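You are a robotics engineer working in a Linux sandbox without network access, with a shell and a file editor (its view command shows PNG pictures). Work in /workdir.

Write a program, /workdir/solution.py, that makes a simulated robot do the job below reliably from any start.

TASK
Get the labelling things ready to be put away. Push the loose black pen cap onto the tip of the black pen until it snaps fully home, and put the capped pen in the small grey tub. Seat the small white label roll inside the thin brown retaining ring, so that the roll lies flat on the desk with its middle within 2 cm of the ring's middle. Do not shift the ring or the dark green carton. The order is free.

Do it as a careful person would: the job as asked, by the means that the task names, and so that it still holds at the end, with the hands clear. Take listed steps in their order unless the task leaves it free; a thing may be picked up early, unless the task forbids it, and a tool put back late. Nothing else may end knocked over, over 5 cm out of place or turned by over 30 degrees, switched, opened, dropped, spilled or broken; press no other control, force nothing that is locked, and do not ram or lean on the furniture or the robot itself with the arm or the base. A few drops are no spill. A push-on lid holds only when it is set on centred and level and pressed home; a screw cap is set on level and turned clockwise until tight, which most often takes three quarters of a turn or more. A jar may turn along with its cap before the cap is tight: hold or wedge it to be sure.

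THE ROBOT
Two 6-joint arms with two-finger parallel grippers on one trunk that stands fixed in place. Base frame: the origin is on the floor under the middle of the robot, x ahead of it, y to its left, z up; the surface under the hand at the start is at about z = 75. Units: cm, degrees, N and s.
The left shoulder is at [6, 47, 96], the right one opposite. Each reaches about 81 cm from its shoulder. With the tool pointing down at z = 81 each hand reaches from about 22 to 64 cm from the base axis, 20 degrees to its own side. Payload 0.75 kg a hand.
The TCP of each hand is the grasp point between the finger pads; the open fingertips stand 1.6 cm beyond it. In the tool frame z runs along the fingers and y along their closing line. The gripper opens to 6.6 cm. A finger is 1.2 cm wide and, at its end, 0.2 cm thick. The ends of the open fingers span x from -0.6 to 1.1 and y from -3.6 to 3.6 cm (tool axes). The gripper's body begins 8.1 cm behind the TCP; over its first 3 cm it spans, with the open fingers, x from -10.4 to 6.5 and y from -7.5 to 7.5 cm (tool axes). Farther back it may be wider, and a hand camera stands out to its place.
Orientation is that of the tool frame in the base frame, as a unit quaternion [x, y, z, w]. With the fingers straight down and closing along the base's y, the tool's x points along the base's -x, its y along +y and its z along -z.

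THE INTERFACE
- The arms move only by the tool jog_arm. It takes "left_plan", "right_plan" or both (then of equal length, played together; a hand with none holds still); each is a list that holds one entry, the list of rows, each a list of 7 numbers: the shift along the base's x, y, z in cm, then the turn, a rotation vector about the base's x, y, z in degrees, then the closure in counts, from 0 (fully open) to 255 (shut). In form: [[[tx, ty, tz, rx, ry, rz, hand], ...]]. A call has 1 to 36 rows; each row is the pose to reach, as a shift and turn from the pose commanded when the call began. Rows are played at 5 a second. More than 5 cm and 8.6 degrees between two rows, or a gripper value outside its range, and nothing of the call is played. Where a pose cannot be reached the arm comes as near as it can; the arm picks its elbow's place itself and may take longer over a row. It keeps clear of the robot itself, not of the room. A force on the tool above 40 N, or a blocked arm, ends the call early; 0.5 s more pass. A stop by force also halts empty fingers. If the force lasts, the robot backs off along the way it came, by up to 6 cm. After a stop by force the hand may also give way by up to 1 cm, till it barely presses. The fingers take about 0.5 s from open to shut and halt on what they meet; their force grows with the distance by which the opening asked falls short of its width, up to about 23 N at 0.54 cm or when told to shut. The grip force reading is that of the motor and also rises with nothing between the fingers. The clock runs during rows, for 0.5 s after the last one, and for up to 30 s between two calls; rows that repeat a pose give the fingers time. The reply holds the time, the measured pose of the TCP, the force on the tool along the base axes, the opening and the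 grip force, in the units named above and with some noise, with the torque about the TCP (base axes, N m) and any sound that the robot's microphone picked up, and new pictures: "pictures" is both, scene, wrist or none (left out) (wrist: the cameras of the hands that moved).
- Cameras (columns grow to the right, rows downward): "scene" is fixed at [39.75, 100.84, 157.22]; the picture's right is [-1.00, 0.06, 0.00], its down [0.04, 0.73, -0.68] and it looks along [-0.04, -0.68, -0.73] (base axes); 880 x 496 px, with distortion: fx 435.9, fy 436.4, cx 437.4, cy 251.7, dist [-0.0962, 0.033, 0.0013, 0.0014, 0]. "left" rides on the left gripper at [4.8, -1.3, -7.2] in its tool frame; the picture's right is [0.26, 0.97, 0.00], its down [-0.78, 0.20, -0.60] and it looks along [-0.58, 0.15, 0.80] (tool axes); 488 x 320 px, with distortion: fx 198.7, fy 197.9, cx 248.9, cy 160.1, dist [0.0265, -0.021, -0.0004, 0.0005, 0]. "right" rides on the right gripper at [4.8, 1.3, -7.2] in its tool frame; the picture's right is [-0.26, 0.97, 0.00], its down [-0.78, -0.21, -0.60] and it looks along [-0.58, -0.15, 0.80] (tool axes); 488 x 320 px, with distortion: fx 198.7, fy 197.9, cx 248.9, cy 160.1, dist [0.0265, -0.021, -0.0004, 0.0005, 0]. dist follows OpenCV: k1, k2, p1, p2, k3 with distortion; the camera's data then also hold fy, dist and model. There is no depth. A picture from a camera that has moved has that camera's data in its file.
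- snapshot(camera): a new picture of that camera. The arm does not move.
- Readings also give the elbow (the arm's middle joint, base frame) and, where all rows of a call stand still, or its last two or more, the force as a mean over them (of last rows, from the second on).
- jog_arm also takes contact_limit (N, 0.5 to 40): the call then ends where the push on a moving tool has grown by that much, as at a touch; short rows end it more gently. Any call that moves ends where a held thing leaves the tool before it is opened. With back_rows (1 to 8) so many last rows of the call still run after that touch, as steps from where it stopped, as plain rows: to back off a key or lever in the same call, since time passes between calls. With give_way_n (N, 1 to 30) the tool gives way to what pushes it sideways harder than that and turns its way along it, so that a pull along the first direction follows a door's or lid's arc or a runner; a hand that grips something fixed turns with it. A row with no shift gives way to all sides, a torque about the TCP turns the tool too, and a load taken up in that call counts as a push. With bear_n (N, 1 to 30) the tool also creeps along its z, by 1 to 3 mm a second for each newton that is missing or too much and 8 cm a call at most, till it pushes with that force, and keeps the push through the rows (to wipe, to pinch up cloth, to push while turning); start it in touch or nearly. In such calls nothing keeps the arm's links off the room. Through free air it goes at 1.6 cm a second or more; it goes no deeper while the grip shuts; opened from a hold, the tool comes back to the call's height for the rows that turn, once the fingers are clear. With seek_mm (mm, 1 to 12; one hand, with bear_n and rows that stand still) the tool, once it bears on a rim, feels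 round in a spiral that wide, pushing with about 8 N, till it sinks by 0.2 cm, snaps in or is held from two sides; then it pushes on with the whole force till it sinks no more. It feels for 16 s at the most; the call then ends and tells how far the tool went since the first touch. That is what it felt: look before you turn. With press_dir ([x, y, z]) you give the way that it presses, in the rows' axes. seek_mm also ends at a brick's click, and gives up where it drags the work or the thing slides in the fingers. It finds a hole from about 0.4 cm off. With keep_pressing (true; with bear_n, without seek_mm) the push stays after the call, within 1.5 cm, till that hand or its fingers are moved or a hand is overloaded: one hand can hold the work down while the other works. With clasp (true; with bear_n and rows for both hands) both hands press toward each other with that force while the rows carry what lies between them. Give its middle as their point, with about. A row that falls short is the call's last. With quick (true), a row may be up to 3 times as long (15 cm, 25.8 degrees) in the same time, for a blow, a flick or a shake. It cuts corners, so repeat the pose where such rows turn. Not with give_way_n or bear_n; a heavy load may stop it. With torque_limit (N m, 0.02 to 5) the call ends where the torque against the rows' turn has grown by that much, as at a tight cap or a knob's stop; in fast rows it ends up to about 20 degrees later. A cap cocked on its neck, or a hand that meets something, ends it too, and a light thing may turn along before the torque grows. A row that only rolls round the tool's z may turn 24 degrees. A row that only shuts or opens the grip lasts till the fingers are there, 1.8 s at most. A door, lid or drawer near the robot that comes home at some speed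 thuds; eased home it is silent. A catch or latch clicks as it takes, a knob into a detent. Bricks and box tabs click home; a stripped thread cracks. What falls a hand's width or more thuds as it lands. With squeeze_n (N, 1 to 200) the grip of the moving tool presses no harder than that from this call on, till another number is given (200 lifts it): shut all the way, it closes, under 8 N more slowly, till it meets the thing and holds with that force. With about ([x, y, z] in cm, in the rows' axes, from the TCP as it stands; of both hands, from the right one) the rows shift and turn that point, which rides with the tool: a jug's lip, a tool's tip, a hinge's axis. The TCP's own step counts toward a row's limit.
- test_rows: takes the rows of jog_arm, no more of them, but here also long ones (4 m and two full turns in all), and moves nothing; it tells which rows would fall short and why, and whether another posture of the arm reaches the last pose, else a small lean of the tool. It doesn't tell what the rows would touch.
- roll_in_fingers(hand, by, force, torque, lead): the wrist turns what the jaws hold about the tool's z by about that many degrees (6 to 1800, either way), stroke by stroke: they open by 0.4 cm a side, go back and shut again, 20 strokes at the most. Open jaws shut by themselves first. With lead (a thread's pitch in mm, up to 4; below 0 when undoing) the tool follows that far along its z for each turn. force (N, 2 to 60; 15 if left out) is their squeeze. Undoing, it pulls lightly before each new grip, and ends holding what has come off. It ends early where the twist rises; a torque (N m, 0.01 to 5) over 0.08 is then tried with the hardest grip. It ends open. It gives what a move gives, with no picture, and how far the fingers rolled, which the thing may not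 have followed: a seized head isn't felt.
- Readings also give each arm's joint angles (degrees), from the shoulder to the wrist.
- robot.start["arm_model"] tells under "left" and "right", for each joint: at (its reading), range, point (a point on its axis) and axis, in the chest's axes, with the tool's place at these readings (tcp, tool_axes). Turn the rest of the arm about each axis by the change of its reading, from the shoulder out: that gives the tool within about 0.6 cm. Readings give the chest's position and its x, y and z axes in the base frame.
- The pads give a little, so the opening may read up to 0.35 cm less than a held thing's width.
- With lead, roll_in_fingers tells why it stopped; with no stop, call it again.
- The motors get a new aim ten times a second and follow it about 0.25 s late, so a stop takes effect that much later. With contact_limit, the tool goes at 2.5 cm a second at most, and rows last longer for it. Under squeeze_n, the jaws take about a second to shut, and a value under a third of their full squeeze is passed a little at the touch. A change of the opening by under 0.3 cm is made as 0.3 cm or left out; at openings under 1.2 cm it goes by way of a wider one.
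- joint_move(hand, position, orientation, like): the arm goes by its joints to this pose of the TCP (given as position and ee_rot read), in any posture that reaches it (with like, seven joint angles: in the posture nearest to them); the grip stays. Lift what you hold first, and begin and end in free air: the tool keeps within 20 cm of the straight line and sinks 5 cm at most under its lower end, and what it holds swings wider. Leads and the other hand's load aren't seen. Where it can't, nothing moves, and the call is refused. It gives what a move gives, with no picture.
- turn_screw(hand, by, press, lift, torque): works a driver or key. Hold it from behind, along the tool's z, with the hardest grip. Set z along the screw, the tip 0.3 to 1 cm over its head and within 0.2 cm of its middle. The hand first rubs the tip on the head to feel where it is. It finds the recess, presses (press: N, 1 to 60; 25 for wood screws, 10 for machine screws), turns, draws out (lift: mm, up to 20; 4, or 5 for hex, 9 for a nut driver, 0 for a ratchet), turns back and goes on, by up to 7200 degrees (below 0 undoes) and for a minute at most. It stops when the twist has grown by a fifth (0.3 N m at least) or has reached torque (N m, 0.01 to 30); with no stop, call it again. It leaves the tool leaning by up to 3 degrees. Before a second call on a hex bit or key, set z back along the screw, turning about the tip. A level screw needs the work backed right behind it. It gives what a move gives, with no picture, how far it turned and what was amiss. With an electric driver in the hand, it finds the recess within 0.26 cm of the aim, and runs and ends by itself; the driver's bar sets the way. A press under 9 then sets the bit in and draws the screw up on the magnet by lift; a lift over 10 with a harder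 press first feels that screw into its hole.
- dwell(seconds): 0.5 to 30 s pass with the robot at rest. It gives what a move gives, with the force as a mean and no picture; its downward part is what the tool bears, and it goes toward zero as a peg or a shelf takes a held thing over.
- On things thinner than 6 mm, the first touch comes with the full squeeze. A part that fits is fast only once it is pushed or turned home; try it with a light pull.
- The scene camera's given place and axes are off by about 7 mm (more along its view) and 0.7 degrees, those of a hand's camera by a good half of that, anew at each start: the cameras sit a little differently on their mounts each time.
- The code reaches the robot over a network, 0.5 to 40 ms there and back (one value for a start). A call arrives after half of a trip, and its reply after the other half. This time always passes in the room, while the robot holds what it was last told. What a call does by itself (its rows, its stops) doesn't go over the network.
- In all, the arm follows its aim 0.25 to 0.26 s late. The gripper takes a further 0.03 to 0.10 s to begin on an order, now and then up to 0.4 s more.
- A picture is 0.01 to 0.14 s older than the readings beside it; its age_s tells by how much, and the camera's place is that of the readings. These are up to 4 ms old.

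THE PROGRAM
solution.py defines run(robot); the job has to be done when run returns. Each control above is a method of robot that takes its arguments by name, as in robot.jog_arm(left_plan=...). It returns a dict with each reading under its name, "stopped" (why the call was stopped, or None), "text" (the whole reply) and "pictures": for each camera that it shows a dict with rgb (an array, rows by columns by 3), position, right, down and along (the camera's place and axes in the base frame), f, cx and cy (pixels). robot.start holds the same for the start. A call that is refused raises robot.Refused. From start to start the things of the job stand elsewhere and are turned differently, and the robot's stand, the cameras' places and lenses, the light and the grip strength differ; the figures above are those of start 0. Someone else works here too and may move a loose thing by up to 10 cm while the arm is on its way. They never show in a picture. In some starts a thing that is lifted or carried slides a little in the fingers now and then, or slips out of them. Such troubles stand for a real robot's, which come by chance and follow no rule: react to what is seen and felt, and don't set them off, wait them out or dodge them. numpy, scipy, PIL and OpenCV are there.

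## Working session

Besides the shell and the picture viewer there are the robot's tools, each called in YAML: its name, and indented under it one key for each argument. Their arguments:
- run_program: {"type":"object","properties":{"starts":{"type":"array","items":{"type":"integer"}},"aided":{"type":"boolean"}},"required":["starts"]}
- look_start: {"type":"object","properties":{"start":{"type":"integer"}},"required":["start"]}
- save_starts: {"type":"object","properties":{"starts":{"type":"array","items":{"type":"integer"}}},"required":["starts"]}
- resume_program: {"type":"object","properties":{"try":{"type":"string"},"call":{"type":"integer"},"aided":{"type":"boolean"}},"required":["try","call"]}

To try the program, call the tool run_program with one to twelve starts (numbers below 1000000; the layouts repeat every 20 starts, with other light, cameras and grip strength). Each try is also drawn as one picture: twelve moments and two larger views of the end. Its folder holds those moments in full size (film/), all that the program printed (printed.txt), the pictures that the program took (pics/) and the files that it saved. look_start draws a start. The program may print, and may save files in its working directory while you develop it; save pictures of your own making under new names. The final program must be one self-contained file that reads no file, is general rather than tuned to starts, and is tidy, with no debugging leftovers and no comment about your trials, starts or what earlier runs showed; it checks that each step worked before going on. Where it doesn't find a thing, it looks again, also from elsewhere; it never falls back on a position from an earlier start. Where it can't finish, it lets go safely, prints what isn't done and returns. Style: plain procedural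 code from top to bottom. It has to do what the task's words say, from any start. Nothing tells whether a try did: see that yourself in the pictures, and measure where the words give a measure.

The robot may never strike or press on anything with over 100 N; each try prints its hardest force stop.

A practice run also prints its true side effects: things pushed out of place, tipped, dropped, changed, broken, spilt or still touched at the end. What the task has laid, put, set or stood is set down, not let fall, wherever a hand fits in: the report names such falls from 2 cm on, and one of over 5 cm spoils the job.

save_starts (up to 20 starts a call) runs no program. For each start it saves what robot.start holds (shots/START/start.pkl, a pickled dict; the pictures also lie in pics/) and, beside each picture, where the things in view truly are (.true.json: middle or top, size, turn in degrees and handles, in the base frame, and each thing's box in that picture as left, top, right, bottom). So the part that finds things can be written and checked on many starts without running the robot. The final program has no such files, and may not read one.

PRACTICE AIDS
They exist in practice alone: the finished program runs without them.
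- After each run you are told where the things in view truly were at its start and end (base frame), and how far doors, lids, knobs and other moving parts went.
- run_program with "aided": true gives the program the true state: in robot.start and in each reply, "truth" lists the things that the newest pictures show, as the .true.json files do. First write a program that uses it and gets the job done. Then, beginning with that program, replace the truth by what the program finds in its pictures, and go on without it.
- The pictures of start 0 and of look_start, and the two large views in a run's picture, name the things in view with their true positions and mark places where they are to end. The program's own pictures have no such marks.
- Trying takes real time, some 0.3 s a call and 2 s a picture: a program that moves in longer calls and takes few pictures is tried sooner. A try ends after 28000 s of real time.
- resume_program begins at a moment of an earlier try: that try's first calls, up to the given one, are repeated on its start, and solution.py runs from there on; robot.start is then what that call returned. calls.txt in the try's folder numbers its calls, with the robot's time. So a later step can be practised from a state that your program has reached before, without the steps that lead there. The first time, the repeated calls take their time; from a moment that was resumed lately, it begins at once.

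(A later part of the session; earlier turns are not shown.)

run_program:
  starts: [0,8,10,11,14,18]
  aided: true

```text
start 0: the program ran to its end; ended at 223 s after 152 calls; force stops 0; side effects: none; picture: runs/018_start0/film.png
truly, at the start (base frame, cm): gel pen middle [52.0, 4.2, 85.8], turned -90.0 degrees; desk waste tub middle [41.5, 23.1, 78.0], turned 51.0 degrees; small label roll middle [40.9, -28.9, 76.8], turned 176.0 degrees; bare desk strip top [42.7, 13.0, 75.0], turned -90.0 degrees; pen cap middle [47.7, -3.5, 85.7], turned 0.0 degrees; sealed cragfil carton middle [48.0, 0.0, 80.1], turned -90.0 degrees; brown rubber band middle [48.1, -12.3, 75.1], turned -89.0 degrees; bare phone screen middle [66.2, 13.5, 75.4], turned -93.0 degrees; protective film middle [66.9, 22.4, 75.6], its own corners [[58.4, 25.4, 75.6], [58.9, 18.5, 75.6], [74.6, 19.6, 75.6], [74.1, 26.5, 75.6]], 100% lying open; filmed phone screen middle [66.5, 22.5, 75.4], turned -86.0 degrees; silicone work mat middle [67.5, 13.0, 75.1], turned -89.0 degrees; lot h pouch middle [67.1, 3.2, 75.6]
truly, at the end (base frame, cm): gel pen middle [41.7, 22.2, 78.2], turned 21.0 degrees; desk waste tub middle [41.4, 23.3, 78.0], turned 51.0 degrees; small label roll middle [48.2, -12.2, 76.8], turned -137.0 degrees; bare desk strip top [42.7, 13.0, 75.0], turned -90.0 degrees; pen cap middle [40.1, 28.4, 76.4], turned -170.0 degrees; near dust flap of the y-series carton middle [56.7, 52.5, 86.7], turned to 142.0 degrees (shut 0.0, open 150.0); y-series carton tuck flap middle [67.8, 46.1, 95.7], turned to 18.0 degrees (shut 4.0, open 90.0); tester switch middle [64.4, -24.6, 78.9], turned to -12.0 degrees (shut -12.0, open 12.0); brown rubber band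 middle [48.1, -12.3, 75.1], turned -89.0 degrees; y-series carton lid middle [67.8, 46.0, 90.4], turned to 100.0 degrees (shut 0.0, open 175.0); sponge middle [62.0, -40.0, 76.6]; lot k pouch middle [67.1, 37.3, 77.2]; test key middle [69.8, -24.6, 78.8], slid to -0.0 (shut 0.0, open 0.2); lot k pouch middle [67.0, 37.4, 76.3]; lot k pouch middle [66.7, 37.3, 75.4]; protective film middle [66.9, 22.4, 75.6], its own corners [[58.4, 25.4, 75.6], [58.9, 18.5, 75.6], [74.6, 19.6, 75.6], [74.1, 26.5, 75.6]], 100% lying open
truly, parts that move: near dust flap of the y-series carton turns from 0 (shut) to 150 (open) degrees: 142 at the start, 142 to 142 on the way, 142 at the end; y-series carton tuck flap turns from 4 (shut) to 90 (open) degrees: 18 at the start, 18 to 18 on the way, 18 at the end; tester switch turns from -12 (shut) to 12 (open) degrees: -12 at the start, -12 to -12 on the way, -12 at the end; y-series carton lid turns from 0 (shut) to 175 (open) degrees: 100 at the start, 100 to 100 on the way, 100 at the end; test key slides from 0 (shut) to 2 (open) mm: -0 at the start, -0 to -0 on the way, -0 at the end; contact bar turns from 0 (shut) to 110 (open) degrees: 110 at the start, 110 to 110 on the way, 110 at the end
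done: cap the pen
done: put the pen in the tub
done: seat the roll in the ring

start 8: the program ran to its end; ended at 478 s after 380 calls; force stops 1, the hardest at 40 N; side effects: none; picture: runs/018_start8/film.png
truly, at the start (base frame, cm): gel pen middle [52.0, 4.2, 85.8], turned -90.0 degrees; desk waste tub middle [45.8, 17.4, 78.0], turned -38.0 degrees; small label roll middle [40.4, -13.5, 76.8], turned -50.0 degrees; bare desk strip top [42.7, 13.0, 75.0], turned -90.0 degrees; pen cap middle [47.7, -3.5, 85.7], turned 0.0 degrees; sealed cragfil carton middle [48.0, 0.0, 80.1], turned -90.0 degrees; brown rubber band middle [36.2, -25.7, 75.1], turned -89.0 degrees; bare phone screen middle [66.2, 13.5, 75.4], turned -93.0 degrees; silicone work mat middle [67.5, 13.0, 75.1], turned -89.0 degrees; lot h pouch middle [67.1, 3.2, 75.6]; protective film middle [66.9, 22.5, 75.6], its own corners [[58.4, 25.4, 75.6], [58.9, 18.5, 75.6], [74.6, 19.6, 75.6], [74.1, 26.5, 75.6]], 100% lying open; filmed phone screen middle [66.5, 22.5, 75.4], turned -86.0 degrees
truly, at the end (base frame, cm): gel pen middle [46.8, 17.7, 78.2], turned 125.0 degrees; desk waste tub middle [45.8, 17.4, 78.0], turned -38.0 degrees; small label roll middle [36.3, -25.6, 76.8], turned -50.0 degrees; bare desk strip top [42.7, 13.0, 75.0], turned -90.0 degrees; brown rubber band middle [36.2, -25.7, 75.1], turned -89.0 degrees; pen cap middle [40.6, 16.0, 76.4], turned -69.0 degrees; near dust flap of the y-series carton middle [56.7, 52.5, 86.7], turned to 142.0 degrees (shut 0.0, open 150.0); y-series carton tuck flap middle [67.8, 46.1, 95.7], turned to 18.0 degrees (shut 4.0, open 90.0); tester switch middle [64.4, -24.6, 78.9], turned to -12.0 degrees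 (shut -12.0, open 12.0); y-series carton lid middle [67.8, 46.0, 90.4], turned to 100.0 degrees (shut 0.0, open 175.0); sponge middle [62.0, -40.0, 76.6]; lot k pouch middle [67.1, 37.4, 77.2]; test key middle [69.8, -24.6, 78.8], slid to -0.0 (shut 0.0, open 0.2); lot k pouch middle [66.9, 37.4, 76.3]; protective film middle [66.9, 22.5, 75.6], its own corners [[58.4, 25.4, 75.6], [58.9, 18.5, 75.6], [74.6, 19.6, 75.6], [74.1, 26.5, 75.6]], 100% lying open; filmed phone screen middle [66.5, 22.5, 75.4], turned -86.0 degrees
truly, parts that move: near dust flap of the y-series carton turns from 0 (shut) to 150 (open) degrees: 142 at the start, 142 to 142 on the way, 142 at the end; y-series carton tuck flap turns from 4 (shut) to 90 (open) degrees: 18 at the start, 18 to 18 on the way, 18 at the end; y-series carton lid turns from 0 (shut) to 175 (open) degrees: 100 at the start, 100 to 100 on the way, 100 at the end; tester switch turns from -12 (shut) to 12 (open) degrees: -12 at the start, -12 to -12 on the way, -12 at the end; test key slides from 0 (shut) to 2 (open) mm: -0 at the start, -0 to -0 on the way, -0 at the end; contact bar turns from 0 (shut) to 110 (open) degrees: 110 at the start, 110 to 110 on the way, 110 at the end
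cap_pen: stopped in row 1 (left hand): the force on the tool passed its limit at 40 N (the readings are from after the stop); the commanded pose is now the measured one
cap_pen: the cap does not snap on
done: cap the pen
done: put the pen in the tub
done: seat the roll in the ring

start 10: the program ran to its end; ended at 203 s after 120 calls; force stops 0; side effects: pen is still touched; picture: runs/018_start10/film.png
truly, at the start (base frame, cm): gel pen middle [57.0, -0.8, 85.8], turned -90.0 degrees; desk waste tub middle [46.5, 18.0, 78.0], turned -118.0 degrees; small label roll middle [58.0, -28.2, 76.8], turned 114.0 degrees; bare desk strip top [47.7, 8.0, 75.0], turned -90.0 degrees; pen cap middle [52.7, -8.5, 85.7], turned 0.0 degrees; brown rubber band middle [42.1, -39.5, 75.1], turned -89.0 degrees; sealed cragfil carton middle [53.0, -5.0, 80.1], turned -90.0 degrees; tester switch middle [69.4, -29.6, 78.9], turned to -12.0 degrees (shut -12.0, open 12.0); sponge middle [67.0, -45.0, 76.6]; test key middle [74.8, -29.6, 78.8], slid to -0.0 (shut 0.0, open 0.2); bare phone screen middle [71.2, 8.5, 75.4], turned -93.0 degrees
truly, at the end (base frame, cm): gel pen middle [37.0, 18.6, 92.0], turned -118.0 degrees; desk waste tub middle [46.5, 18.0, 78.0], turned -118.0 degrees; small label roll middle [58.0, -28.2, 76.8], turned 114.0 degrees; bare desk strip top [47.7, 8.0, 75.0], turned -90.0 degrees; pen cap middle [42.1, 15.0, 89.7], turned 52.0 degrees; brown rubber band middle [42.1, -39.5, 75.1], turned -89.0 degrees; sealed cragfil carton middle [53.1, -5.3, 80.1], turned -91.0 degrees; tester switch middle [69.4, -29.6, 78.9], turned to -12.0 degrees (shut -12.0, open 12.0); sponge middle [67.0, -45.0, 76.6]; near dust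 flap of the y-series carton middle [61.7, 47.5, 86.7], turned to 142.0 degrees (shut 0.0, open 150.0); filmed phone screen middle [71.5, 17.5, 75.4], turned -86.0 degrees; protective film middle [71.9, 17.5, 75.6], its own corners [[63.4, 20.4, 75.6], [63.9, 13.5, 75.6], [79.6, 14.6, 75.6], [79.1, 21.5, 75.6]], 100% lying open; bare phone screen middle [71.2, 8.5, 75.4], turned -93.0 degrees; test key middle [74.8, -29.6, 78.8], slid to -0.0 (shut 0.0, open 0.2); lot k pouch middle [72.1, 32.4, 77.2]; silicone work mat middle [72.5, 8.0, 75.1], turned -89.0 degrees
truly, parts that move: tester switch turns from -12 (shut) to 12 (open) degrees: -12 at the start, -12 to -12 on the way, -12 at the end; test key slides from 0 (shut) to 2 (open) mm: -0 at the start, -0 to -0 on the way, -0 at the end; near dust flap of the y-series carton turns from 0 (shut) to 150 (open) degrees: 142 at the start, 142 to 142 on the way, 142 at the end; y-series carton tuck flap turns from 4 (shut) to 90 (open) degrees: 18 at the start, 18 to 18 on the way, 18 at the end; y-series carton lid turns from 0 (shut) to 175 (open) degrees: 100 at the start, 100 to 100 on the way, 100 at the end; contact bar turns from 0 (shut) to 110 (open) degrees: 110 at the start, 110 to 110 on the way, 110 at the end
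stow_pen: the left hand has no way to [44. 27. 93.]
stow_pen: the left hand has no way to [38. 19. 93.]
stow_pen: the left hand has no way to [38. 19. 93.]
stow_pen: the left hand has no way to [38. 19. 93.]
stow_pen: the left hand has no way to [38. 19. 93.]
empty_hands: the left hand has no way to [53. -2. 90.]
empty_hands: the left hand has no way to [53. -2. 90.]
empty_hands: the left hand has no way to [53. -2. 90.]
empty_hands: the left hand has no way to [53. -2. 90.]
empty_hands: the left hand has no way to [53. -2. 90.]
empty_hands: the left hand has no way to [53. -2. 90.]
empty_hands: the left hand has no way to [53. -2. 90.]
empty_hands: the left hand has no way to [53. -2. 90.]
empty_hands: the left hand has no way to [53. -2. 90.]
empty_hands: the left hand has no way to [53. -2. 90.]
clear_hands: the left hand has no way to [ 42.  30. 100.]
clear_hands: the left hand has no way to [ 42.  30. 100.]
clear_hands: the left hand has no way to [ 42.  30. 100.]
clear_hands: the left hand has no way to [ 42.  30. 100.]
clear_hands: the left hand has no way to [ 42.  30. 100.]
done: cap the pen
NOT DONE: put the pen in the tub
NOT DONE: seat the roll in the ring

start 11: the program ran to its end; ended at 237 s after 167 calls; force stops 0; side effects: none; picture: runs/018_start11/film.png
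truly, at the start (base frame, cm): gel pen middle [57.0, 4.2, 85.8], turned -90.0 degrees; desk waste tub middle [46.2, 17.3, 78.0], turned -40.0 degrees; small label roll middle [56.0, -11.4, 76.8], turned -13.0 degrees; bare desk strip top [47.7, 13.0, 75.0], turned -90.0 degrees; pen cap middle [52.7, -3.5, 85.7], turned 0.0 degrees; sealed cragfil carton middle [53.0, 0.0, 80.1], turned -90.0 degrees; brown rubber band middle [50.5, -31.9, 75.1], turned -89.0 degrees
truly, at the end (base frame, cm): gel pen middle [47.2, 17.6, 78.1], turned 107.0 degrees; desk waste tub middle [46.2, 17.3, 78.0], turned -40.0 degrees; small label roll middle [44.6, -19.5, 76.8], turned -9.0 degrees; bare desk strip top [47.7, 13.0, 75.0], turned -90.0 degrees; brown rubber band middle [50.5, -31.9, 75.1], turned -89.0 degrees; pen cap middle [41.0, 16.0, 76.4], turned -84.0 degrees; near dust flap of the y-series carton middle [61.7, 52.5, 86.7], turned to 142.0 degrees (shut 0.0, open 150.0); y-series carton tuck flap middle [72.8, 46.1, 95.7], turned to 18.0 degrees (shut 4.0, open 90.0); tester switch middle [69.4, -24.6, 78.9], turned to -12.0 degrees (shut -12.0, open 12.0); sponge middle [67.0, -40.0, 76.6]; y-series carton lid middle [72.8, 46.0, 90.4], turned to 100.0 degrees (shut 0.0, open 175.0); sealed cragfil carton middle [53.0, 0.0, 80.1], turned -90.0 degrees; lot k pouch middle [72.1, 37.4, 77.2]; lot k pouch middle [71.9, 37.4, 76.3]; test key middle [74.8, -24.6, 78.8], slid to -0.0 (shut 0.0, open 0.2); lot k pouch middle [71.7, 37.4, 75.4]
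truly, parts that move: near dust flap of the y-series carton turns from 0 (shut) to 150 (open) degrees: 142 at the start, 142 to 142 on the way, 142 at the end; y-series carton tuck flap turns from 4 (shut) to 90 (open) degrees: 18 at the start, 18 to 18 on the way, 18 at the end; tester switch turns from -12 (shut) to 12 (open) degrees: -12 at the start, -12 to -12 on the way, -12 at the end; y-series carton lid turns from 0 (shut) to 175 (open) degrees: 100 at the start, 100 to 100 on the way, 100 at the end; test key slides from 0 (shut) to 2 (open) mm: -0 at the start, -0 to -0 on the way, -0 at the end; contact bar turns from 0 (shut) to 110 (open) degrees: 110 at the start, 110 to 110 on the way, 110 at the end
seat_roll: the right hand has no way to [ 50. -38.  87.]
seat_roll: the right hand has no way to [ 50. -38.  87.]
seat_roll: the right hand has no way to [ 50. -38.  87.]
seat_roll: the right hand has no way to [ 50. -38.  87.]
seat_roll: the right hand has no way to [ 50. -38.  87.]
done: cap the pen
done: put the pen in the tub
NOT DONE: seat the roll in the ring

start 14: the program ran to its end; ended at 215 s after 150 calls; force stops 0; side effects: none; picture: runs/018_start14/film.png
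truly, at the start (base frame, cm): gel pen middle [52.0, 4.2, 85.8], turned -90.0 degrees; desk waste tub middle [36.0, 16.8, 78.0], turned 42.0 degrees; small label roll middle [38.0, -20.8, 76.8], turned -155.0 degrees; bare desk strip top [42.7, 13.0, 75.0], turned -90.0 degrees; pen cap middle [47.7, -3.5, 85.7], turned 0.0 degrees; sealed cragfil carton middle [48.0, 0.0, 80.1], turned -90.0 degrees; brown rubber band middle [38.4, -33.5, 75.1], turned -89.0 degrees; tester switch middle [64.4, -24.6, 78.9], turned to -12.0 degrees (shut -12.0, open 12.0); sponge middle [62.0, -40.0, 76.6]; test key middle [69.8, -24.6, 78.8], slid to -0.0 (shut 0.0, open 0.2); bare phone screen middle [66.2, 13.5, 75.4], turned -93.0 degrees; screen tester middle [71.0, -19.0, 77.4], turned -90.0 degrees; lot h pouch middle [67.1, 3.2, 75.6]; silicone work mat middle [67.5, 13.0, 75.1], turned -89.0 degrees
truly, at the end (base frame, cm): gel pen middle [37.0, 16.6, 78.0], turned 74.0 degrees; desk waste tub middle [36.0, 16.8, 78.0], turned 41.0 degrees; small label roll middle [38.6, -33.5, 76.8], turned -154.0 degrees; bare desk strip top [42.7, 13.0, 75.0], turned -90.0 degrees; brown rubber band middle [38.4, -33.5, 75.1], turned -89.0 degrees; pen cap middle [30.7, 17.8, 76.2], turned -123.0 degrees; near dust flap of the y-series carton middle [56.7, 52.5, 86.7], turned to 142.0 degrees (shut 0.0, open 150.0); y-series carton tuck flap middle [67.8, 46.1, 95.7], turned to 18.0 degrees (shut 4.0, open 90.0); tester switch middle [64.4, -24.6, 78.9], turned to -12.0 degrees (shut -12.0, open 12.0); y-series carton lid middle [67.8, 46.0, 90.4], turned to 100.0 degrees (shut 0.0, open 175.0); sponge middle [62.0, -40.0, 76.6]; lot k pouch middle [67.1, 37.4, 77.2]; lot k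 pouch middle [66.9, 37.4, 76.3]; test key middle [69.8, -24.6, 78.8], slid to -0.0 (shut 0.0, open 0.2); protective film middle [66.9, 22.5, 75.6], its own corners [[58.4, 25.4, 75.6], [58.9, 18.5, 75.6], [74.6, 19.6, 75.6], [74.1, 26.5, 75.6]], 100% lying open; filmed phone screen middle [66.5, 22.5, 75.4], turned -86.0 degrees
truly, parts that move: tester switch turns from -12 (shut) to 12 (open) degrees: -12 at the start, -12 to -12 on the way, -12 at the end; test key slides from 0 (shut) to 2 (open) mm: -0 at the start, -0 to -0 on the way, -0 at the end; near dust flap of the y-series carton turns from 0 (shut) to 150 (open) degrees: 142 at the start, 142 to 142 on the way, 142 at the end; y-series carton tuck flap turns from 4 (shut) to 90 (open) degrees: 18 at the start, 18 to 18 on the way, 18 at the end; y-series carton lid turns from 0 (shut) to 175 (open) degrees: 100 at the start, 100 to 100 on the way, 100 at the end; contact bar turns from 0 (shut) to 110 (open) degrees: 110 at the start, 110 to 110 on the way, 110 at the end
done: cap the pen
done: put the pen in the tub
done: seat the roll in the ring

start 18: the program ran to its end; ended at 216 s after 156 calls; force stops 0; side effects: none; picture: runs/018_start18/film.png
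truly, at the start (base frame, cm): gel pen middle [57.0, 9.2, 85.8], turned -90.0 degrees; desk waste tub middle [43.2, 36.5, 78.0], turned 48.0 degrees; small label roll middle [55.6, -28.5, 76.8], turned -6.0 degrees; bare desk strip top [47.7, 18.0, 75.0], turned -90.0 degrees; pen cap middle [52.7, 1.5, 85.7], turned 0.0 degrees; brown rubber band middle [40.0, -14.4, 75.1], turned -89.0 degrees; sealed cragfil carton middle [53.0, 5.0, 80.1], turned -90.0 degrees
truly, at the end (base frame, cm): gel pen middle [44.3, 36.4, 77.9], turned -169.0 degrees; desk waste tub middle [43.2, 36.5, 78.0], turned 48.0 degrees; small label roll middle [40.0, -14.5, 76.8], turned -5.0 degrees; bare desk strip top [47.7, 18.0, 75.0], turned -90.0 degrees; pen cap middle [37.9, 37.1, 76.2], turned -71.0 degrees; brown rubber band middle [40.0, -14.4, 75.1], turned -89.0 degrees; sealed cragfil carton middle [52.9, 5.0, 80.1], turned -90.0 degrees; sponge middle [67.0, -35.0, 76.6]; tester switch middle [69.4, -19.6, 78.9], turned to -12.0 degrees (shut -12.0, open 12.0); near dust flap of the y-series carton middle [61.7, 57.5, 86.7], turned to 142.0 degrees (shut 0.0, open 150.0); y-series carton tuck flap middle [72.8, 51.1, 95.7], turned to 18.0 degrees (shut 4.0, open 90.0); y-series carton lid middle [72.8, 51.0, 90.4], turned to 100.0 degrees (shut 0.0, open 175.0); protective film middle [71.9, 27.4, 75.6], its own corners [[63.4, 30.4, 75.6], [63.9, 23.5, 75.6], [79.6, 24.6, 75.6], [79.1, 31.5, 75.6]], 100% lying open; filmed phone screen middle [71.5, 27.5, 75.4], turned -86.0 degrees; microfibre cloth middle [64.4, -51.3, 75.1], its own corners [[57.5, -44.8, 75.1], [58.1, -57.6, 75.2], [70.9, -57.6, 75.1], [70.3, -44.8, 75.3]], 100% lying open; lot k pouch middle [72.1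, 42.3, 77.2]
truly, parts that move: near dust flap of the y-series carton turns from 0 (shut) to 150 (open) degrees: 142 at the start, 142 to 142 on the way, 142 at the end; tester switch turns from -12 (shut) to 12 (open) degrees: -12 at the start, -12 to -12 on the way, -12 at the end; y-series carton tuck flap turns from 4 (shut) to 90 (open) degrees: 18 at the start, 18 to 18 on the way, 18 at the end; y-series carton lid turns from 0 (shut) to 175 (open) degrees: 100 at the start, 100 to 100 on the way, 100 at the end; test key slides from 0 (shut) to 2 (open) mm: -0 at the start, -0 to -0 on the way, -0 at the end; contact bar turns from 0 (shut) to 110 (open) degrees: 110 at the start, 110 to 110 on the way, 110 at the end
done: cap the pen
done: put the pen in the tub
done: seat the roll in the ring
```

```bash
cd /workdir; cat > dev/sum.sh <<'E'
#!/bin/bash
# sum.sh run : short summary of the notes
for d in /workdir/runs/$1_*; do echo "== $(basename $d) threads $(grep -c thread $d/notes.txt | tr '\n' ' ')"; grep -B1 "heard: snap" $d/notes.txt | grep -v REPLY | cut -c1-40; grep -E "TROUBLE|REPLY|search|back|seated|Traceback|Error|cpu|gap" $d/notes.txt | grep -v "heard: snap" | cut -c1-${2:-170}; done
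E
chmod +x dev/sum.sh; dev/sum.sh 018
```

```text
== 018_start0 threads 12 
90 press 4.5 5.16 [-0.0, -0.0, -0.08] [-
41 gap pen 0.85
61 gap cap 1.11
133 gap roll 2.93
151 seated [48.01, -12.17, 78.48] [0.0, -0.0] 0.81 [47.98, -12.25, 74.68] 0.78
152 cpu 27.87
== 018_start10 threads 12 
89 press 4.5 5.13 [0.0, -0.0, 0.02] [-0.
42 gap pen 0.83
59 gap cap 1.12
111 search tub [47.58, 18.03, 80.78] 152.51
120 TROUBLE stow_pen the left hand has no way to [44. 27. 93.]
120 TROUBLE stow_pen the left hand has no way to [38. 19. 93.]
120 TROUBLE stow_pen the left hand has no way to [38. 19. 93.]
120 TROUBLE stow_pen the left hand has no way to [38. 19. 93.]
120 TROUBLE stow_pen the left hand has no way to [38. 19. 93.]
120 TROUBLE empty_hands the left hand has no way to [53. -2. 90.]
120 TROUBLE empty_hands the left hand has no way to [53. -2. 90.]
120 TROUBLE empty_hands the left hand has no way to [53. -2. 90.]
120 TROUBLE empty_hands the left hand has no way to [53. -2. 90.]
120 TROUBLE empty_hands the left hand has no way to [53. -2. 90.]
120 TROUBLE empty_hands the left hand has no way to [53. -2. 90.]
120 TROUBLE empty_hands the left hand has no way to [53. -2. 90.]
120 TROUBLE empty_hands the left hand has no way to [53. -2. 90.]
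120 TROUBLE empty_hands the left hand has no way to [53. -2. 90.]
120 TROUBLE empty_hands the left hand has no way to [53. -2. 90.]
120 TROUBLE clear_hands the left hand has no way to [ 42.  30. 100.]
120 TROUBLE clear_hands the left hand has no way to [ 42.  30. 100.]
120 TROUBLE clear_hands the left hand has no way to [ 42.  30. 100.]
120 TROUBLE clear_hands the left hand has no way to [ 42.  30. 100.]
120 TROUBLE clear_hands the left hand has no way to [ 42.  30. 100.]
120 cpu 27.4
== 018_start11 threads 19 
99 thread 5.27 [-0.01, -0.0, -0.11] 4.07
41 gap pen 0.87
59 gap cap 1.11
147 gap roll 2.88
150 TROUBLE seat_roll the right hand has no way to [ 50. -38.  87.]
152 TROUBLE seat_roll the right hand has no way to [ 50. -38.  87.]
154 TROUBLE seat_roll the right hand has no way to [ 50. -38.  87.]
156 TROUBLE seat_roll the right hand has no way to [ 50. -38.  87.]
158 TROUBLE seat_roll the right hand has no way to [ 50. -38.  87.]
167 cpu 25.77
== 018_start14 threads 13 
91 press 4.5 5.16 [0.02, -0.0, -0.04] [-
41 gap pen 0.83
59 gap cap 1.09
132 gap roll 2.76
149 seated [38.59, -33.28, 78.5] [-0.0, -0.01] 0.79 [38.42, -33.37, 74.83] 0.83
150 cpu 25.82
== 018_start18 threads 13 
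90 press 3.0 5.05 [0.02, -0.0, -0.04] [-
41 gap pen 0.86
61 gap cap 1.12
137 gap roll 2.89
155 seated [40.14, -14.68, 78.61] [-0.0, -0.01] 0.77 [40.22, -14.68, 75.15] 0.82
156 cpu 25.81
== 018_start8 threads 100 
179 press 12.0 5.25 [0.04, 0.01, 0.12] [
--
325 press 6.0 5.01 [-0.06, 0.0, 0.06] [-
44 gap pen 0.83
62 gap cap 1.12
111 back 6.44 [-0.87, -0.01, -0.07]
142 back 6.63 [-0.68, -0.02, 0.19]
181 REPLY jog_arm attempt/cap_pen/join/press/nudge/play stopped in row 1 (left hand): the force on the tool passed its limit at 40 N (the readings are from after the stop
181 TROUBLE cap_pen stopped in row 1 (left hand): the force on the tool passed its limit at 40 N (the readings are from after the stop); the commanded pose is now the mea
182 REPLY jog_arm attempt/cap_pen/join/travel/swing/follow/play None ['heard: pop', 'stops so far: 1, the hardest at 40 N']
183 REPLY jog_arm attempt/cap_pen/join/travel/swing/follow/play None ['stops so far: 1, the hardest at 40 N']
184 REPLY jog_arm attempt/cap_pen/join/settle/glide/follow/play None ['stops so far: 1, the hardest at 40 N']
185 REPLY jog_arm attempt/cap_pen/join/settle/nudge/play None ['stops so far: 1, the hardest at 40 N']
188 REPLY jog_arm attempt/cap_pen/join/settle/glide/follow/play None ['stops so far: 1, the hardest at 40 N']
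189 REPLY jog_arm attempt/cap_pen/join/settle/nudge/play None ['stops so far: 1, the hardest at 40 N']
190 REPLY jog_arm attempt/cap_pen/join/relax/follow/play None ['stops so far: 1, the hardest at 40 N']
193 REPLY jog_arm attempt/cap_pen/join/settle/glide/follow/play None ['stops so far: 1, the hardest at 40 N']
194 REPLY jog_arm attempt/cap_pen/join/settle/nudge/play None ['stops so far: 1, the hardest at 40 N']
195 REPLY jog_arm attempt/cap_pen/join/settle/nudge/play None ['stops so far: 1, the hardest at 40 N']
196 REPLY jog_arm attempt/cap_pen/join/settle/nudge/play None ['stops so far: 1, the hardest at 40 N']
197 REPLY jog_arm attempt/cap_pen/join/settle/nudge/play None ['stops so far: 1, the hardest at 40 N']
200 REPLY jog_arm attempt/cap_pen/join/settle/glide/follow/play None ['stops so far: 1, the hardest at 40 N']
201 REPLY jog_arm attempt/cap_pen/join/thread/nudge/play None ['stops so far: 1, the hardest at 40 N']
202 REPLY jog_arm attempt/cap_pen/join/thread/nudge/play None ['stops so far: 1, the hardest at 40 N']
203 REPLY jog_arm attempt/cap_pen/join/thread/nudge/play None ['stops so far: 1, the hardest at 40 N']
204 REPLY jog_arm attempt/cap_pen/join/thread/nudge/play None ['stops so far: 1, the hardest at 40 N']
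205 REPLY jog_arm attempt/cap_pen/join/thread/nudge/play None ['stops so far: 1, the hardest at 40 N']
206 REPLY jog_arm attempt/cap_pen/join/thread/nudge/play None ['stops so far: 1, the hardest at 40 N']
207 REPLY jog_arm attempt/cap_pen/join/thread/nudge/play None ['stops so far: 1, the hardest at 40 N']
208 REPLY jog_arm attempt/cap_pen/join/thread/nudge/play None ['stops so far: 1, the hardest at 40 N']
209 REPLY jog_arm attempt/cap_pen/join/thread/nudge/play None ['stops so far: 1, the hardest at 40 N']
210 REPLY jog_arm attempt/cap_pen/join/thread/nudge/play None ['stops so far: 1, the hardest at 40 N']
211 REPLY jog_arm attempt/cap_pen/join/press/nudge/play None ['stops so far: 1, the hardest at 40 N']
212 REPLY jog_arm attempt/cap_pen/join/press/nudge/play None ['stops so far: 1, the hardest at 40 N']
213 REPLY jog_arm attempt/cap_pen/join/press/nudge/play None ['stops so far: 1, the hardest at 40 N']
214 REPLY jog_arm attempt/cap_pen/join/press/nudge/play None ['stops so far: 1, the hardest at 40 N']
216 REPLY jog_arm attempt/cap_pen/join/glide/follow/play None ['stops so far: 1, the hardest at 40 N']
216 back 7.05 [-0.01, -0.0, -0.05]
217 REPLY jog_arm attempt/cap_pen/join/relax/follow/play None ['stops so far: 1, the hardest at 40 N']
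220 REPLY jog_arm attempt/cap_pen/join/settle/glide/follow/play None ['stops so far: 1, the hardest at 40 N']
223 REPLY jog_arm attempt/cap_pen/join/settle/glide/follow/play None ['stops so far: 1, the hardest at 40 N']
224 REPLY jog_arm attempt/cap_pen/join/settle/nudge/play None ['stops so far: 1, the hardest at 40 N']
225 REPLY jog_arm attempt/cap_pen/join/glide/follow/play None ['stops so far: 1, the hardest at 40 N']
226 REPLY jog_arm attempt/cap_pen/empty_hands/set_down/park/travel/swing/follow/play None ['stops so far: 1, the hardest at 40 N']
227 REPLY jog_arm attempt/cap_pen/empty_hands/set_down/travel/glide/follow/play None ['stops so far: 1, the hardest at 40 N']
228 REPLY jog_arm attempt/cap_pen/empty_hands/set_down/travel/swing/follow/play None ['stops so far: 1, the hardest at 40 N']
229 REPLY jog_arm attempt/cap_pen/empty_hands/set_down/travel/swing/follow/play None ['stops so far: 1, the hardest at 40 N']
230 REPLY jog_arm attempt/cap_pen/empty_hands/set_down/travel/glide/follow/play None ['stops so far: 1, the hardest at 40 N']
231 REPLY jog_arm attempt/cap_pen/empty_hands/set_down/lower/glide/follow/play None ['stops so far: 1, the hardest at 40 N']
232 REPLY jog_arm attempt/cap_pen/empty_hands/set_down/lower/settle/glide/follow/play None ['stops so far: 1, the hardest at 40 N']
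233 REPLY jog_arm attempt/cap_pen/empty_hands/set_down/lower/glide/follow/play None ['stops so far: 1, the hardest at 40 N']
234 REPLY jog_arm attempt/cap_pen/empty_hands/set_down/lower/glide/follow/play None ['stops so far: 1, the hardest at 40 N']
235 REPLY jog_arm attempt/cap_pen/empty_hands/set_down/lower/glide/follow/play None ['stops so far: 1, the hardest at 40 N']
236 REPLY jog_arm attempt/cap_pen/empty_hands/set_down/release/set_gap/play None ['stops so far: 1, the hardest at 40 N']
237 REPLY jog_arm attempt/cap_pen/empty_hands/set_down/release/rise/glide/follow/play None ['stops so far: 1, the hardest at 40 N']
238 REPLY jog_arm attempt/cap_pen/empty_hands/set_down/release/set_gap/play None ['stops so far: 1, the hardest at 40 N']
239 REPLY jog_arm attempt/cap_pen/empty_hands/set_down/park/travel/swing/follow/play None ['stops so far: 1, the hardest at 40 N']
240 REPLY jog_arm attempt/cap_pen/empty_hands/set_down/park/travel/swing/follow/play None ['stops so far: 1, the hardest at 40 N']
241 REPLY jog_arm attempt/cap_pen/empty_hands/set_down/travel/swing/follow/play None ['stops so far: 1, the hardest at 40 N']
242 REPLY jog_arm attempt/cap_pen/empty_hands/set_down/travel/swing/follow/play None ['stops so far: 1, the hardest at 40 N']
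243 REPLY jog_arm attempt/cap_pen/empty_hands/set_down/lower/glide/follow/play None ['stops so far: 1, the hardest at 40 N']
244 REPLY jog_arm attempt/cap_pen/empty_hands/set_down/lower/settle/glide/follow/play None ['stops so far: 1, the hardest at 40 N']
245 REPLY jog_arm attempt/cap_pen/empty_hands/set_down/lower/settle/nudge/play None ['stops so far: 1, the hardest at 40 N']
246 REPLY jog_arm attempt/cap_pen/empty_hands/set_down/lower/glide/follow/play None ['stops so far: 1, the hardest at 40 N']
247 REPLY jog_arm attempt/cap_pen/empty_hands/set_down/lower/glide/follow/play None ['stops so far: 1, the hardest at 40 N']
248 REPLY jog_arm attempt/cap_pen/empty_hands/set_down/lower/glide/follow/play None ['stops so far: 1, the hardest at 40 N']
249 REPLY jog_arm attempt/cap_pen/empty_hands/set_down/release/set_gap/play None ['stops so far: 1, the hardest at 40 N']
250 REPLY jog_arm attempt/cap_pen/empty_hands/set_down/release/rise/glide/follow/play None ['stops so far: 1, the hardest at 40 N']
251 REPLY jog_arm attempt/cap_pen/empty_hands/set_down/release/set_gap/play None ['stops so far: 1, the hardest at 40 N']
251 TROUBLE cap_pen the cap does not snap on
252 REPLY jog_arm attempt/cap_pen/fetch/take/park/travel/swing/follow/play None ['stops so far: 1, the hardest at 40 N']
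253 REPLY jog_arm attempt/cap_pen/fetch/take/park/travel/swing/follow/play None ['stops so far: 1, the hardest at 40 N']
254 REPLY jog_arm attempt/cap_pen/fetch/take/set_gap/play None ['stops so far: 1, the hardest at 40 N']
255 REPLY jog_arm attempt/cap_pen/fetch/take/approach/travel/swing/follow/play None ['stops so far: 1, the hardest at 40 N']
256 REPLY jog_arm attempt/cap_pen/fetch/take/approach/travel/swing/follow/play None ['stops so far: 1, the hardest at 40 N']
258 REPLY jog_arm attempt/cap_pen/fetch/take/approach/travel/swing/follow/play None ['stops so far: 1, the hardest at 40 N']
260 REPLY jog_arm attempt/cap_pen/fetch/take/approach/travel/swing/follow/play None ['stops so far: 1, the hardest at 40 N']
262 REPLY jog_arm attempt/cap_pen/fetch/take/approach/travel/swing/follow/play None ['stops so far: 1, the hardest at 40 N']
263 REPLY jog_arm attempt/cap_pen/fetch/take/set_gap/play None ['stops so far: 1, the hardest at 40 N']
264 REPLY jog_arm attempt/cap_pen/fetch/take/lower/glide/follow/play None ['stops so far: 1, the hardest at 40 N']
265 REPLY jog_arm attempt/cap_pen/fetch/take/lower/settle/glide/follow/play None ['stops so far: 1, the hardest at 40 N']
266 REPLY jog_arm attempt/cap_pen/fetch/take/lower/glide/follow/play None ['stops so far: 1, the hardest at 40 N']
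268 REPLY jog_arm attempt/cap_pen/fetch/take/set_gap/play None ['stops so far: 1, the hardest at 40 N']
268 gap pen 0.83
269 REPLY jog_arm attempt/cap_pen/fetch/take/rise/glide/follow/play None ['stops so far: 1, the hardest at 40 N']
270 REPLY jog_arm attempt/cap_pen/fetch/take/park/travel/swing/follow/play None ['stops so far: 1, the hardest at 40 N']
271 REPLY jog_arm attempt/cap_pen/fetch/take/park/travel/swing/follow/play None ['stops so far: 1, the hardest at 40 N']
272 REPLY jog_arm attempt/cap_pen/fetch/take/set_gap/play None ['stops so far: 1, the hardest at 40 N']
273 REPLY jog_arm attempt/cap_pen/fetch/take/approach/travel/swing/follow/play None ['stops so far: 1, the hardest at 40 N']
274 REPLY jog_arm attempt/cap_pen/fetch/take/approach/travel/swing/follow/play None ['stops so far: 1, the hardest at 40 N']
276 REPLY jog_arm attempt/cap_pen/fetch/take/approach/travel/swing/follow/play None ['stops so far: 1, the hardest at 40 N']
278 REPLY jog_arm attempt/cap_pen/fetch/take/approach/travel/swing/follow/play None ['stops so far: 1, the hardest at 40 N']
280 REPLY jog_arm attempt/cap_pen/fetch/take/approach/travel/swing/follow/play None ['stops so far: 1, the hardest at 40 N']
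281 REPLY jog_arm attempt/cap_pen/fetch/take/set_gap/play None ['stops so far: 1, the hardest at 40 N']
282 REPLY jog_arm attempt/cap_pen/fetch/take/lower/glide/follow/play None ['stops so far: 1, the hardest at 40 N']
283 REPLY jog_arm attempt/cap_pen/fetch/take/lower/settle/glide/follow/play None ['stops so far: 1, the hardest at 40 N']
284 REPLY jog_arm attempt/cap_pen/fetch/take/lower/settle/nudge/play None ['stops so far: 1, the hardest at 40 N']
285 REPLY jog_arm attempt/cap_pen/fetch/take/lower/glide/follow/play None ['stops so far: 1, the hardest at 40 N']
287 REPLY jog_arm attempt/cap_pen/fetch/take/set_gap/play None ['stops so far: 1, the hardest at 40 N']
287 gap cap 1.1
288 REPLY jog_arm attempt/cap_pen/fetch/take/rise/glide/follow/play None ['stops so far: 1, the hardest at 40 N']
289 REPLY jog_arm attempt/cap_pen/join/travel/glide/follow/play None ['stops so far: 1, the hardest at 40 N']
290 REPLY jog_arm attempt/cap_pen/join/travel/swing/follow/play None ['stops so far: 1, the hardest at 40 N']
291 REPLY jog_arm attempt/cap_pen/join/travel/swing/follow/play None ['stops so far: 1, the hardest at 40 N']
292 REPLY jog_arm attempt/cap_pen/join/travel/glide/follow/play None ['stops so far: 1, the hardest at 40 N']
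293 REPLY jog_arm attempt/cap_pen/join/travel/swing/follow/play None ['stops so far: 1, the hardest at 40 N']
294 REPLY jog_arm attempt/cap_pen/join/settle/glide/follow/play None ['stops so far: 1, the hardest at 40 N']
297 REPLY jog_arm attempt/cap_pen/join/settle/glide/follow/play None ['stops so far: 1, the hardest at 40 N']
298 REPLY jog_arm attempt/cap_pen/join/relax/follow/play None ['stops so far: 1, the hardest at 40 N']
301 REPLY jog_arm attempt/cap_pen/join/settle/glide/follow/play None ['stops so far: 1, the hardest at 40 N']
302 REPLY jog_arm attempt/cap_pen/join/settle/nudge/play None ['stops so far: 1, the hardest at 40 N']
303 REPLY jog_arm attempt/cap_pen/join/settle/nudge/play None ['stops so far: 1, the hardest at 40 N']
304 REPLY jog_arm attempt/cap_pen/join/settle/nudge/play None ['stops so far: 1, the hardest at 40 N']
305 REPLY jog_arm attempt/cap_pen/join/settle/nudge/play None ['stops so far: 1, the hardest at 40 N']
306 REPLY jog_arm attempt/cap_pen/join/settle/nudge/play None ['stops so far: 1, the hardest at 40 N']
307 REPLY jog_arm attempt/cap_pen/join/settle/nudge/play None ['stops so far: 1, the hardest at 40 N']
310 REPLY jog_arm attempt/cap_pen/join/settle/glide/follow/play None ['stops so far: 1, the hardest at 40 N']
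311 REPLY jog_arm attempt/cap_pen/join/thread/nudge/play None ['stops so far: 1, the hardest at 40 N']
312 REPLY jog_arm attempt/cap_pen/join/thread/nudge/play None ['stops so far: 1, the hardest at 40 N']
313 REPLY jog_arm attempt/cap_pen/join/thread/nudge/play None ['stops so far: 1, the hardest at 40 N']
314 REPLY jog_arm attempt/cap_pen/join/thread/nudge/play None ['stops so far: 1, the hardest at 40 N']
315 REPLY jog_arm attempt/cap_pen/join/thread/nudge/play None ['stops so far: 1, the hardest at 40 N']
316 REPLY jog_arm attempt/cap_pen/join/thread/nudge/play None ['stops so far: 1, the hardest at 40 N']
317 REPLY jog_arm attempt/cap_pen/join/thread/nudge/play None ['stops so far: 1, the hardest at 40 N']
318 REPLY jog_arm attempt/cap_pen/join/thread/nudge/play None ['stops so far: 1, the hardest at 40 N']
319 REPLY jog_arm attempt/cap_pen/join/thread/nudge/play None ['stops so far: 1, the hardest at 40 N']
320 REPLY jog_arm attempt/cap_pen/join/thread/nudge/play None ['stops so far: 1, the hardest at 40 N']
321 REPLY jog_arm attempt/cap_pen/join/thread/nudge/play None ['stops so far: 1, the hardest at 40 N']
322 REPLY jog_arm attempt/cap_pen/join/press/nudge/play None ['stops so far: 1, the hardest at 40 N']
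323 REPLY jog_arm attempt/cap_pen/join/press/nudge/play None ['stops so far: 1, the hardest at 40 N']
324 REPLY jog_arm attempt/cap_pen/join/press/nudge/play None ['stops so far: 1, the hardest at 40 N']
325 REPLY jog_arm attempt/cap_pen/join/press/nudge/play None ['stops so far: 1, the hardest at 40 N']
327 REPLY jog_arm attempt/cap_pen/join/press/nudge/play None ['stops so far: 1, the hardest at 40 N']
328 REPLY jog_arm attempt/cap_pen/join/press/nudge/play None ['stops so far: 1, the hardest at 40 N']
329 REPLY jog_arm attempt/stow_pen/leave_cap/relax/follow/play None ['stops so far: 1, the hardest at 40 N']
330 REPLY jog_arm attempt/stow_pen/leave_cap/relax/follow/play None ['stops so far: 1, the hardest at 40 N']
331 REPLY jog_arm attempt/stow_pen/leave_cap/set_gap/play None ['stops so far: 1, the hardest at 40 N']
332 REPLY jog_arm attempt/stow_pen/leave_cap/glide/follow/play None ['stops so far: 1, the hardest at 40 N']
334 REPLY jog_arm attempt/stow_pen/leave_cap/glide/follow/play None ['stops so far: 1, the hardest at 40 N']
335 REPLY jog_arm attempt/stow_pen/park/travel/swing/follow/play None ['stops so far: 1, the hardest at 40 N']
336 REPLY jog_arm attempt/stow_pen/approach/travel/swing/follow/play None ['stops so far: 1, the hardest at 40 N']
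338 REPLY jog_arm attempt/stow_pen/approach/travel/swing/follow/play None ['stops so far: 1, the hardest at 40 N']
340 REPLY jog_arm attempt/stow_pen/approach/travel/swing/follow/play None ['stops so far: 1, the hardest at 40 N']
342 REPLY jog_arm attempt/stow_pen/approach/travel/swing/follow/play None ['stops so far: 1, the hardest at 40 N']
343 REPLY jog_arm attempt/stow_pen/glide/follow/play None ['stops so far: 1, the hardest at 40 N']
344 REPLY jog_arm attempt/stow_pen/settle/glide/follow/play None ['stops so far: 1, the hardest at 40 N']
345 REPLY jog_arm attempt/stow_pen/settle/glide/follow/play None ['stops so far: 1, the hardest at 40 N']
346 REPLY jog_arm attempt/stow_pen/release/set_gap/play None ['stops so far: 1, the hardest at 40 N']
347 REPLY jog_arm attempt/stow_pen/release/rise/glide/follow/play None ['stops so far: 1, the hardest at 40 N']
348 REPLY jog_arm attempt/stow_pen/release/set_gap/play None ['stops so far: 1, the hardest at 40 N']
350 REPLY jog_arm attempt/seat_roll/<genexpr>/take/park/travel/swing/follow/play None ['stops so far: 1, the hardest at 40 N']
351 REPLY jog_arm attempt/seat_roll/<genexpr>/take/set_gap/play None ['stops so far: 1, the hardest at 40 N']
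352 REPLY jog_arm attempt/seat_roll/<genexpr>/take/approach/travel/swing/follow/play None ['stops so far: 1, the hardest at 40 N']
354 REPLY jog_arm attempt/seat_roll/<genexpr>/take/approach/travel/swing/follow/play None ['stops so far: 1, the hardest at 40 N']
356 REPLY jog_arm attempt/seat_roll/<genexpr>/take/approach/travel/swing/follow/play None ['stops so far: 1, the hardest at 40 N']
358 REPLY jog_arm attempt/seat_roll/<genexpr>/take/approach/travel/swing/follow/play None ['stops so far: 1, the hardest at 40 N']
359 REPLY jog_arm attempt/seat_roll/<genexpr>/take/set_gap/play None ['stops so far: 1, the hardest at 40 N']
360 REPLY jog_arm attempt/seat_roll/<genexpr>/take/lower/glide/follow/play None ['stops so far: 1, the hardest at 40 N']
361 REPLY jog_arm attempt/seat_roll/<genexpr>/take/lower/settle/glide/follow/play None ['stops so far: 1, the hardest at 40 N']
362 REPLY jog_arm attempt/seat_roll/<genexpr>/take/lower/glide/follow/play None ['stops so far: 1, the hardest at 40 N']
364 REPLY jog_arm attempt/seat_roll/<genexpr>/take/set_gap/play None ['stops so far: 1, the hardest at 40 N']
364 gap roll 2.9
365 REPLY jog_arm attempt/seat_roll/<genexpr>/take/rise/glide/follow/play None ['stops so far: 1, the hardest at 40 N']
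366 REPLY jog_arm attempt/seat_roll/approach/travel/swing/follow/play None ['stops so far: 1, the hardest at 40 N']
368 REPLY jog_arm attempt/seat_roll/approach/travel/swing/follow/play None ['stops so far: 1, the hardest at 40 N']
370 REPLY jog_arm attempt/seat_roll/approach/travel/swing/follow/play None ['stops so far: 1, the hardest at 40 N']
372 REPLY jog_arm attempt/seat_roll/approach/travel/swing/follow/play None ['stops so far: 1, the hardest at 40 N']
373 REPLY jog_arm attempt/seat_roll/lower/glide/follow/play None ['stops so far: 1, the hardest at 40 N']
374 REPLY jog_arm attempt/seat_roll/lower/settle/glide/follow/play None ['stops so far: 1, the hardest at 40 N']
375 REPLY jog_arm attempt/seat_roll/lower/glide/follow/play None ['stops so far: 1, the hardest at 40 N']
376 REPLY jog_arm attempt/seat_roll/release/set_gap/play None ['stops so far: 1, the hardest at 40 N']
377 REPLY jog_arm attempt/seat_roll/release/rise/glide/follow/play None ['stops so far: 1, the hardest at 40 N']
378 REPLY jog_arm attempt/seat_roll/release/set_gap/play None ['stops so far: 1, the hardest at 40 N']
379 seated [36.72, -25.81, 78.76] [0.0, -0.02] 0.82 [36.72, -25.97, 75.07] 0.85
380 REPLY jog_arm attempt/clear_hands/park/travel/swing/follow/play None ['stops so far: 1, the hardest at 40 N']
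380 cpu 34.76
```

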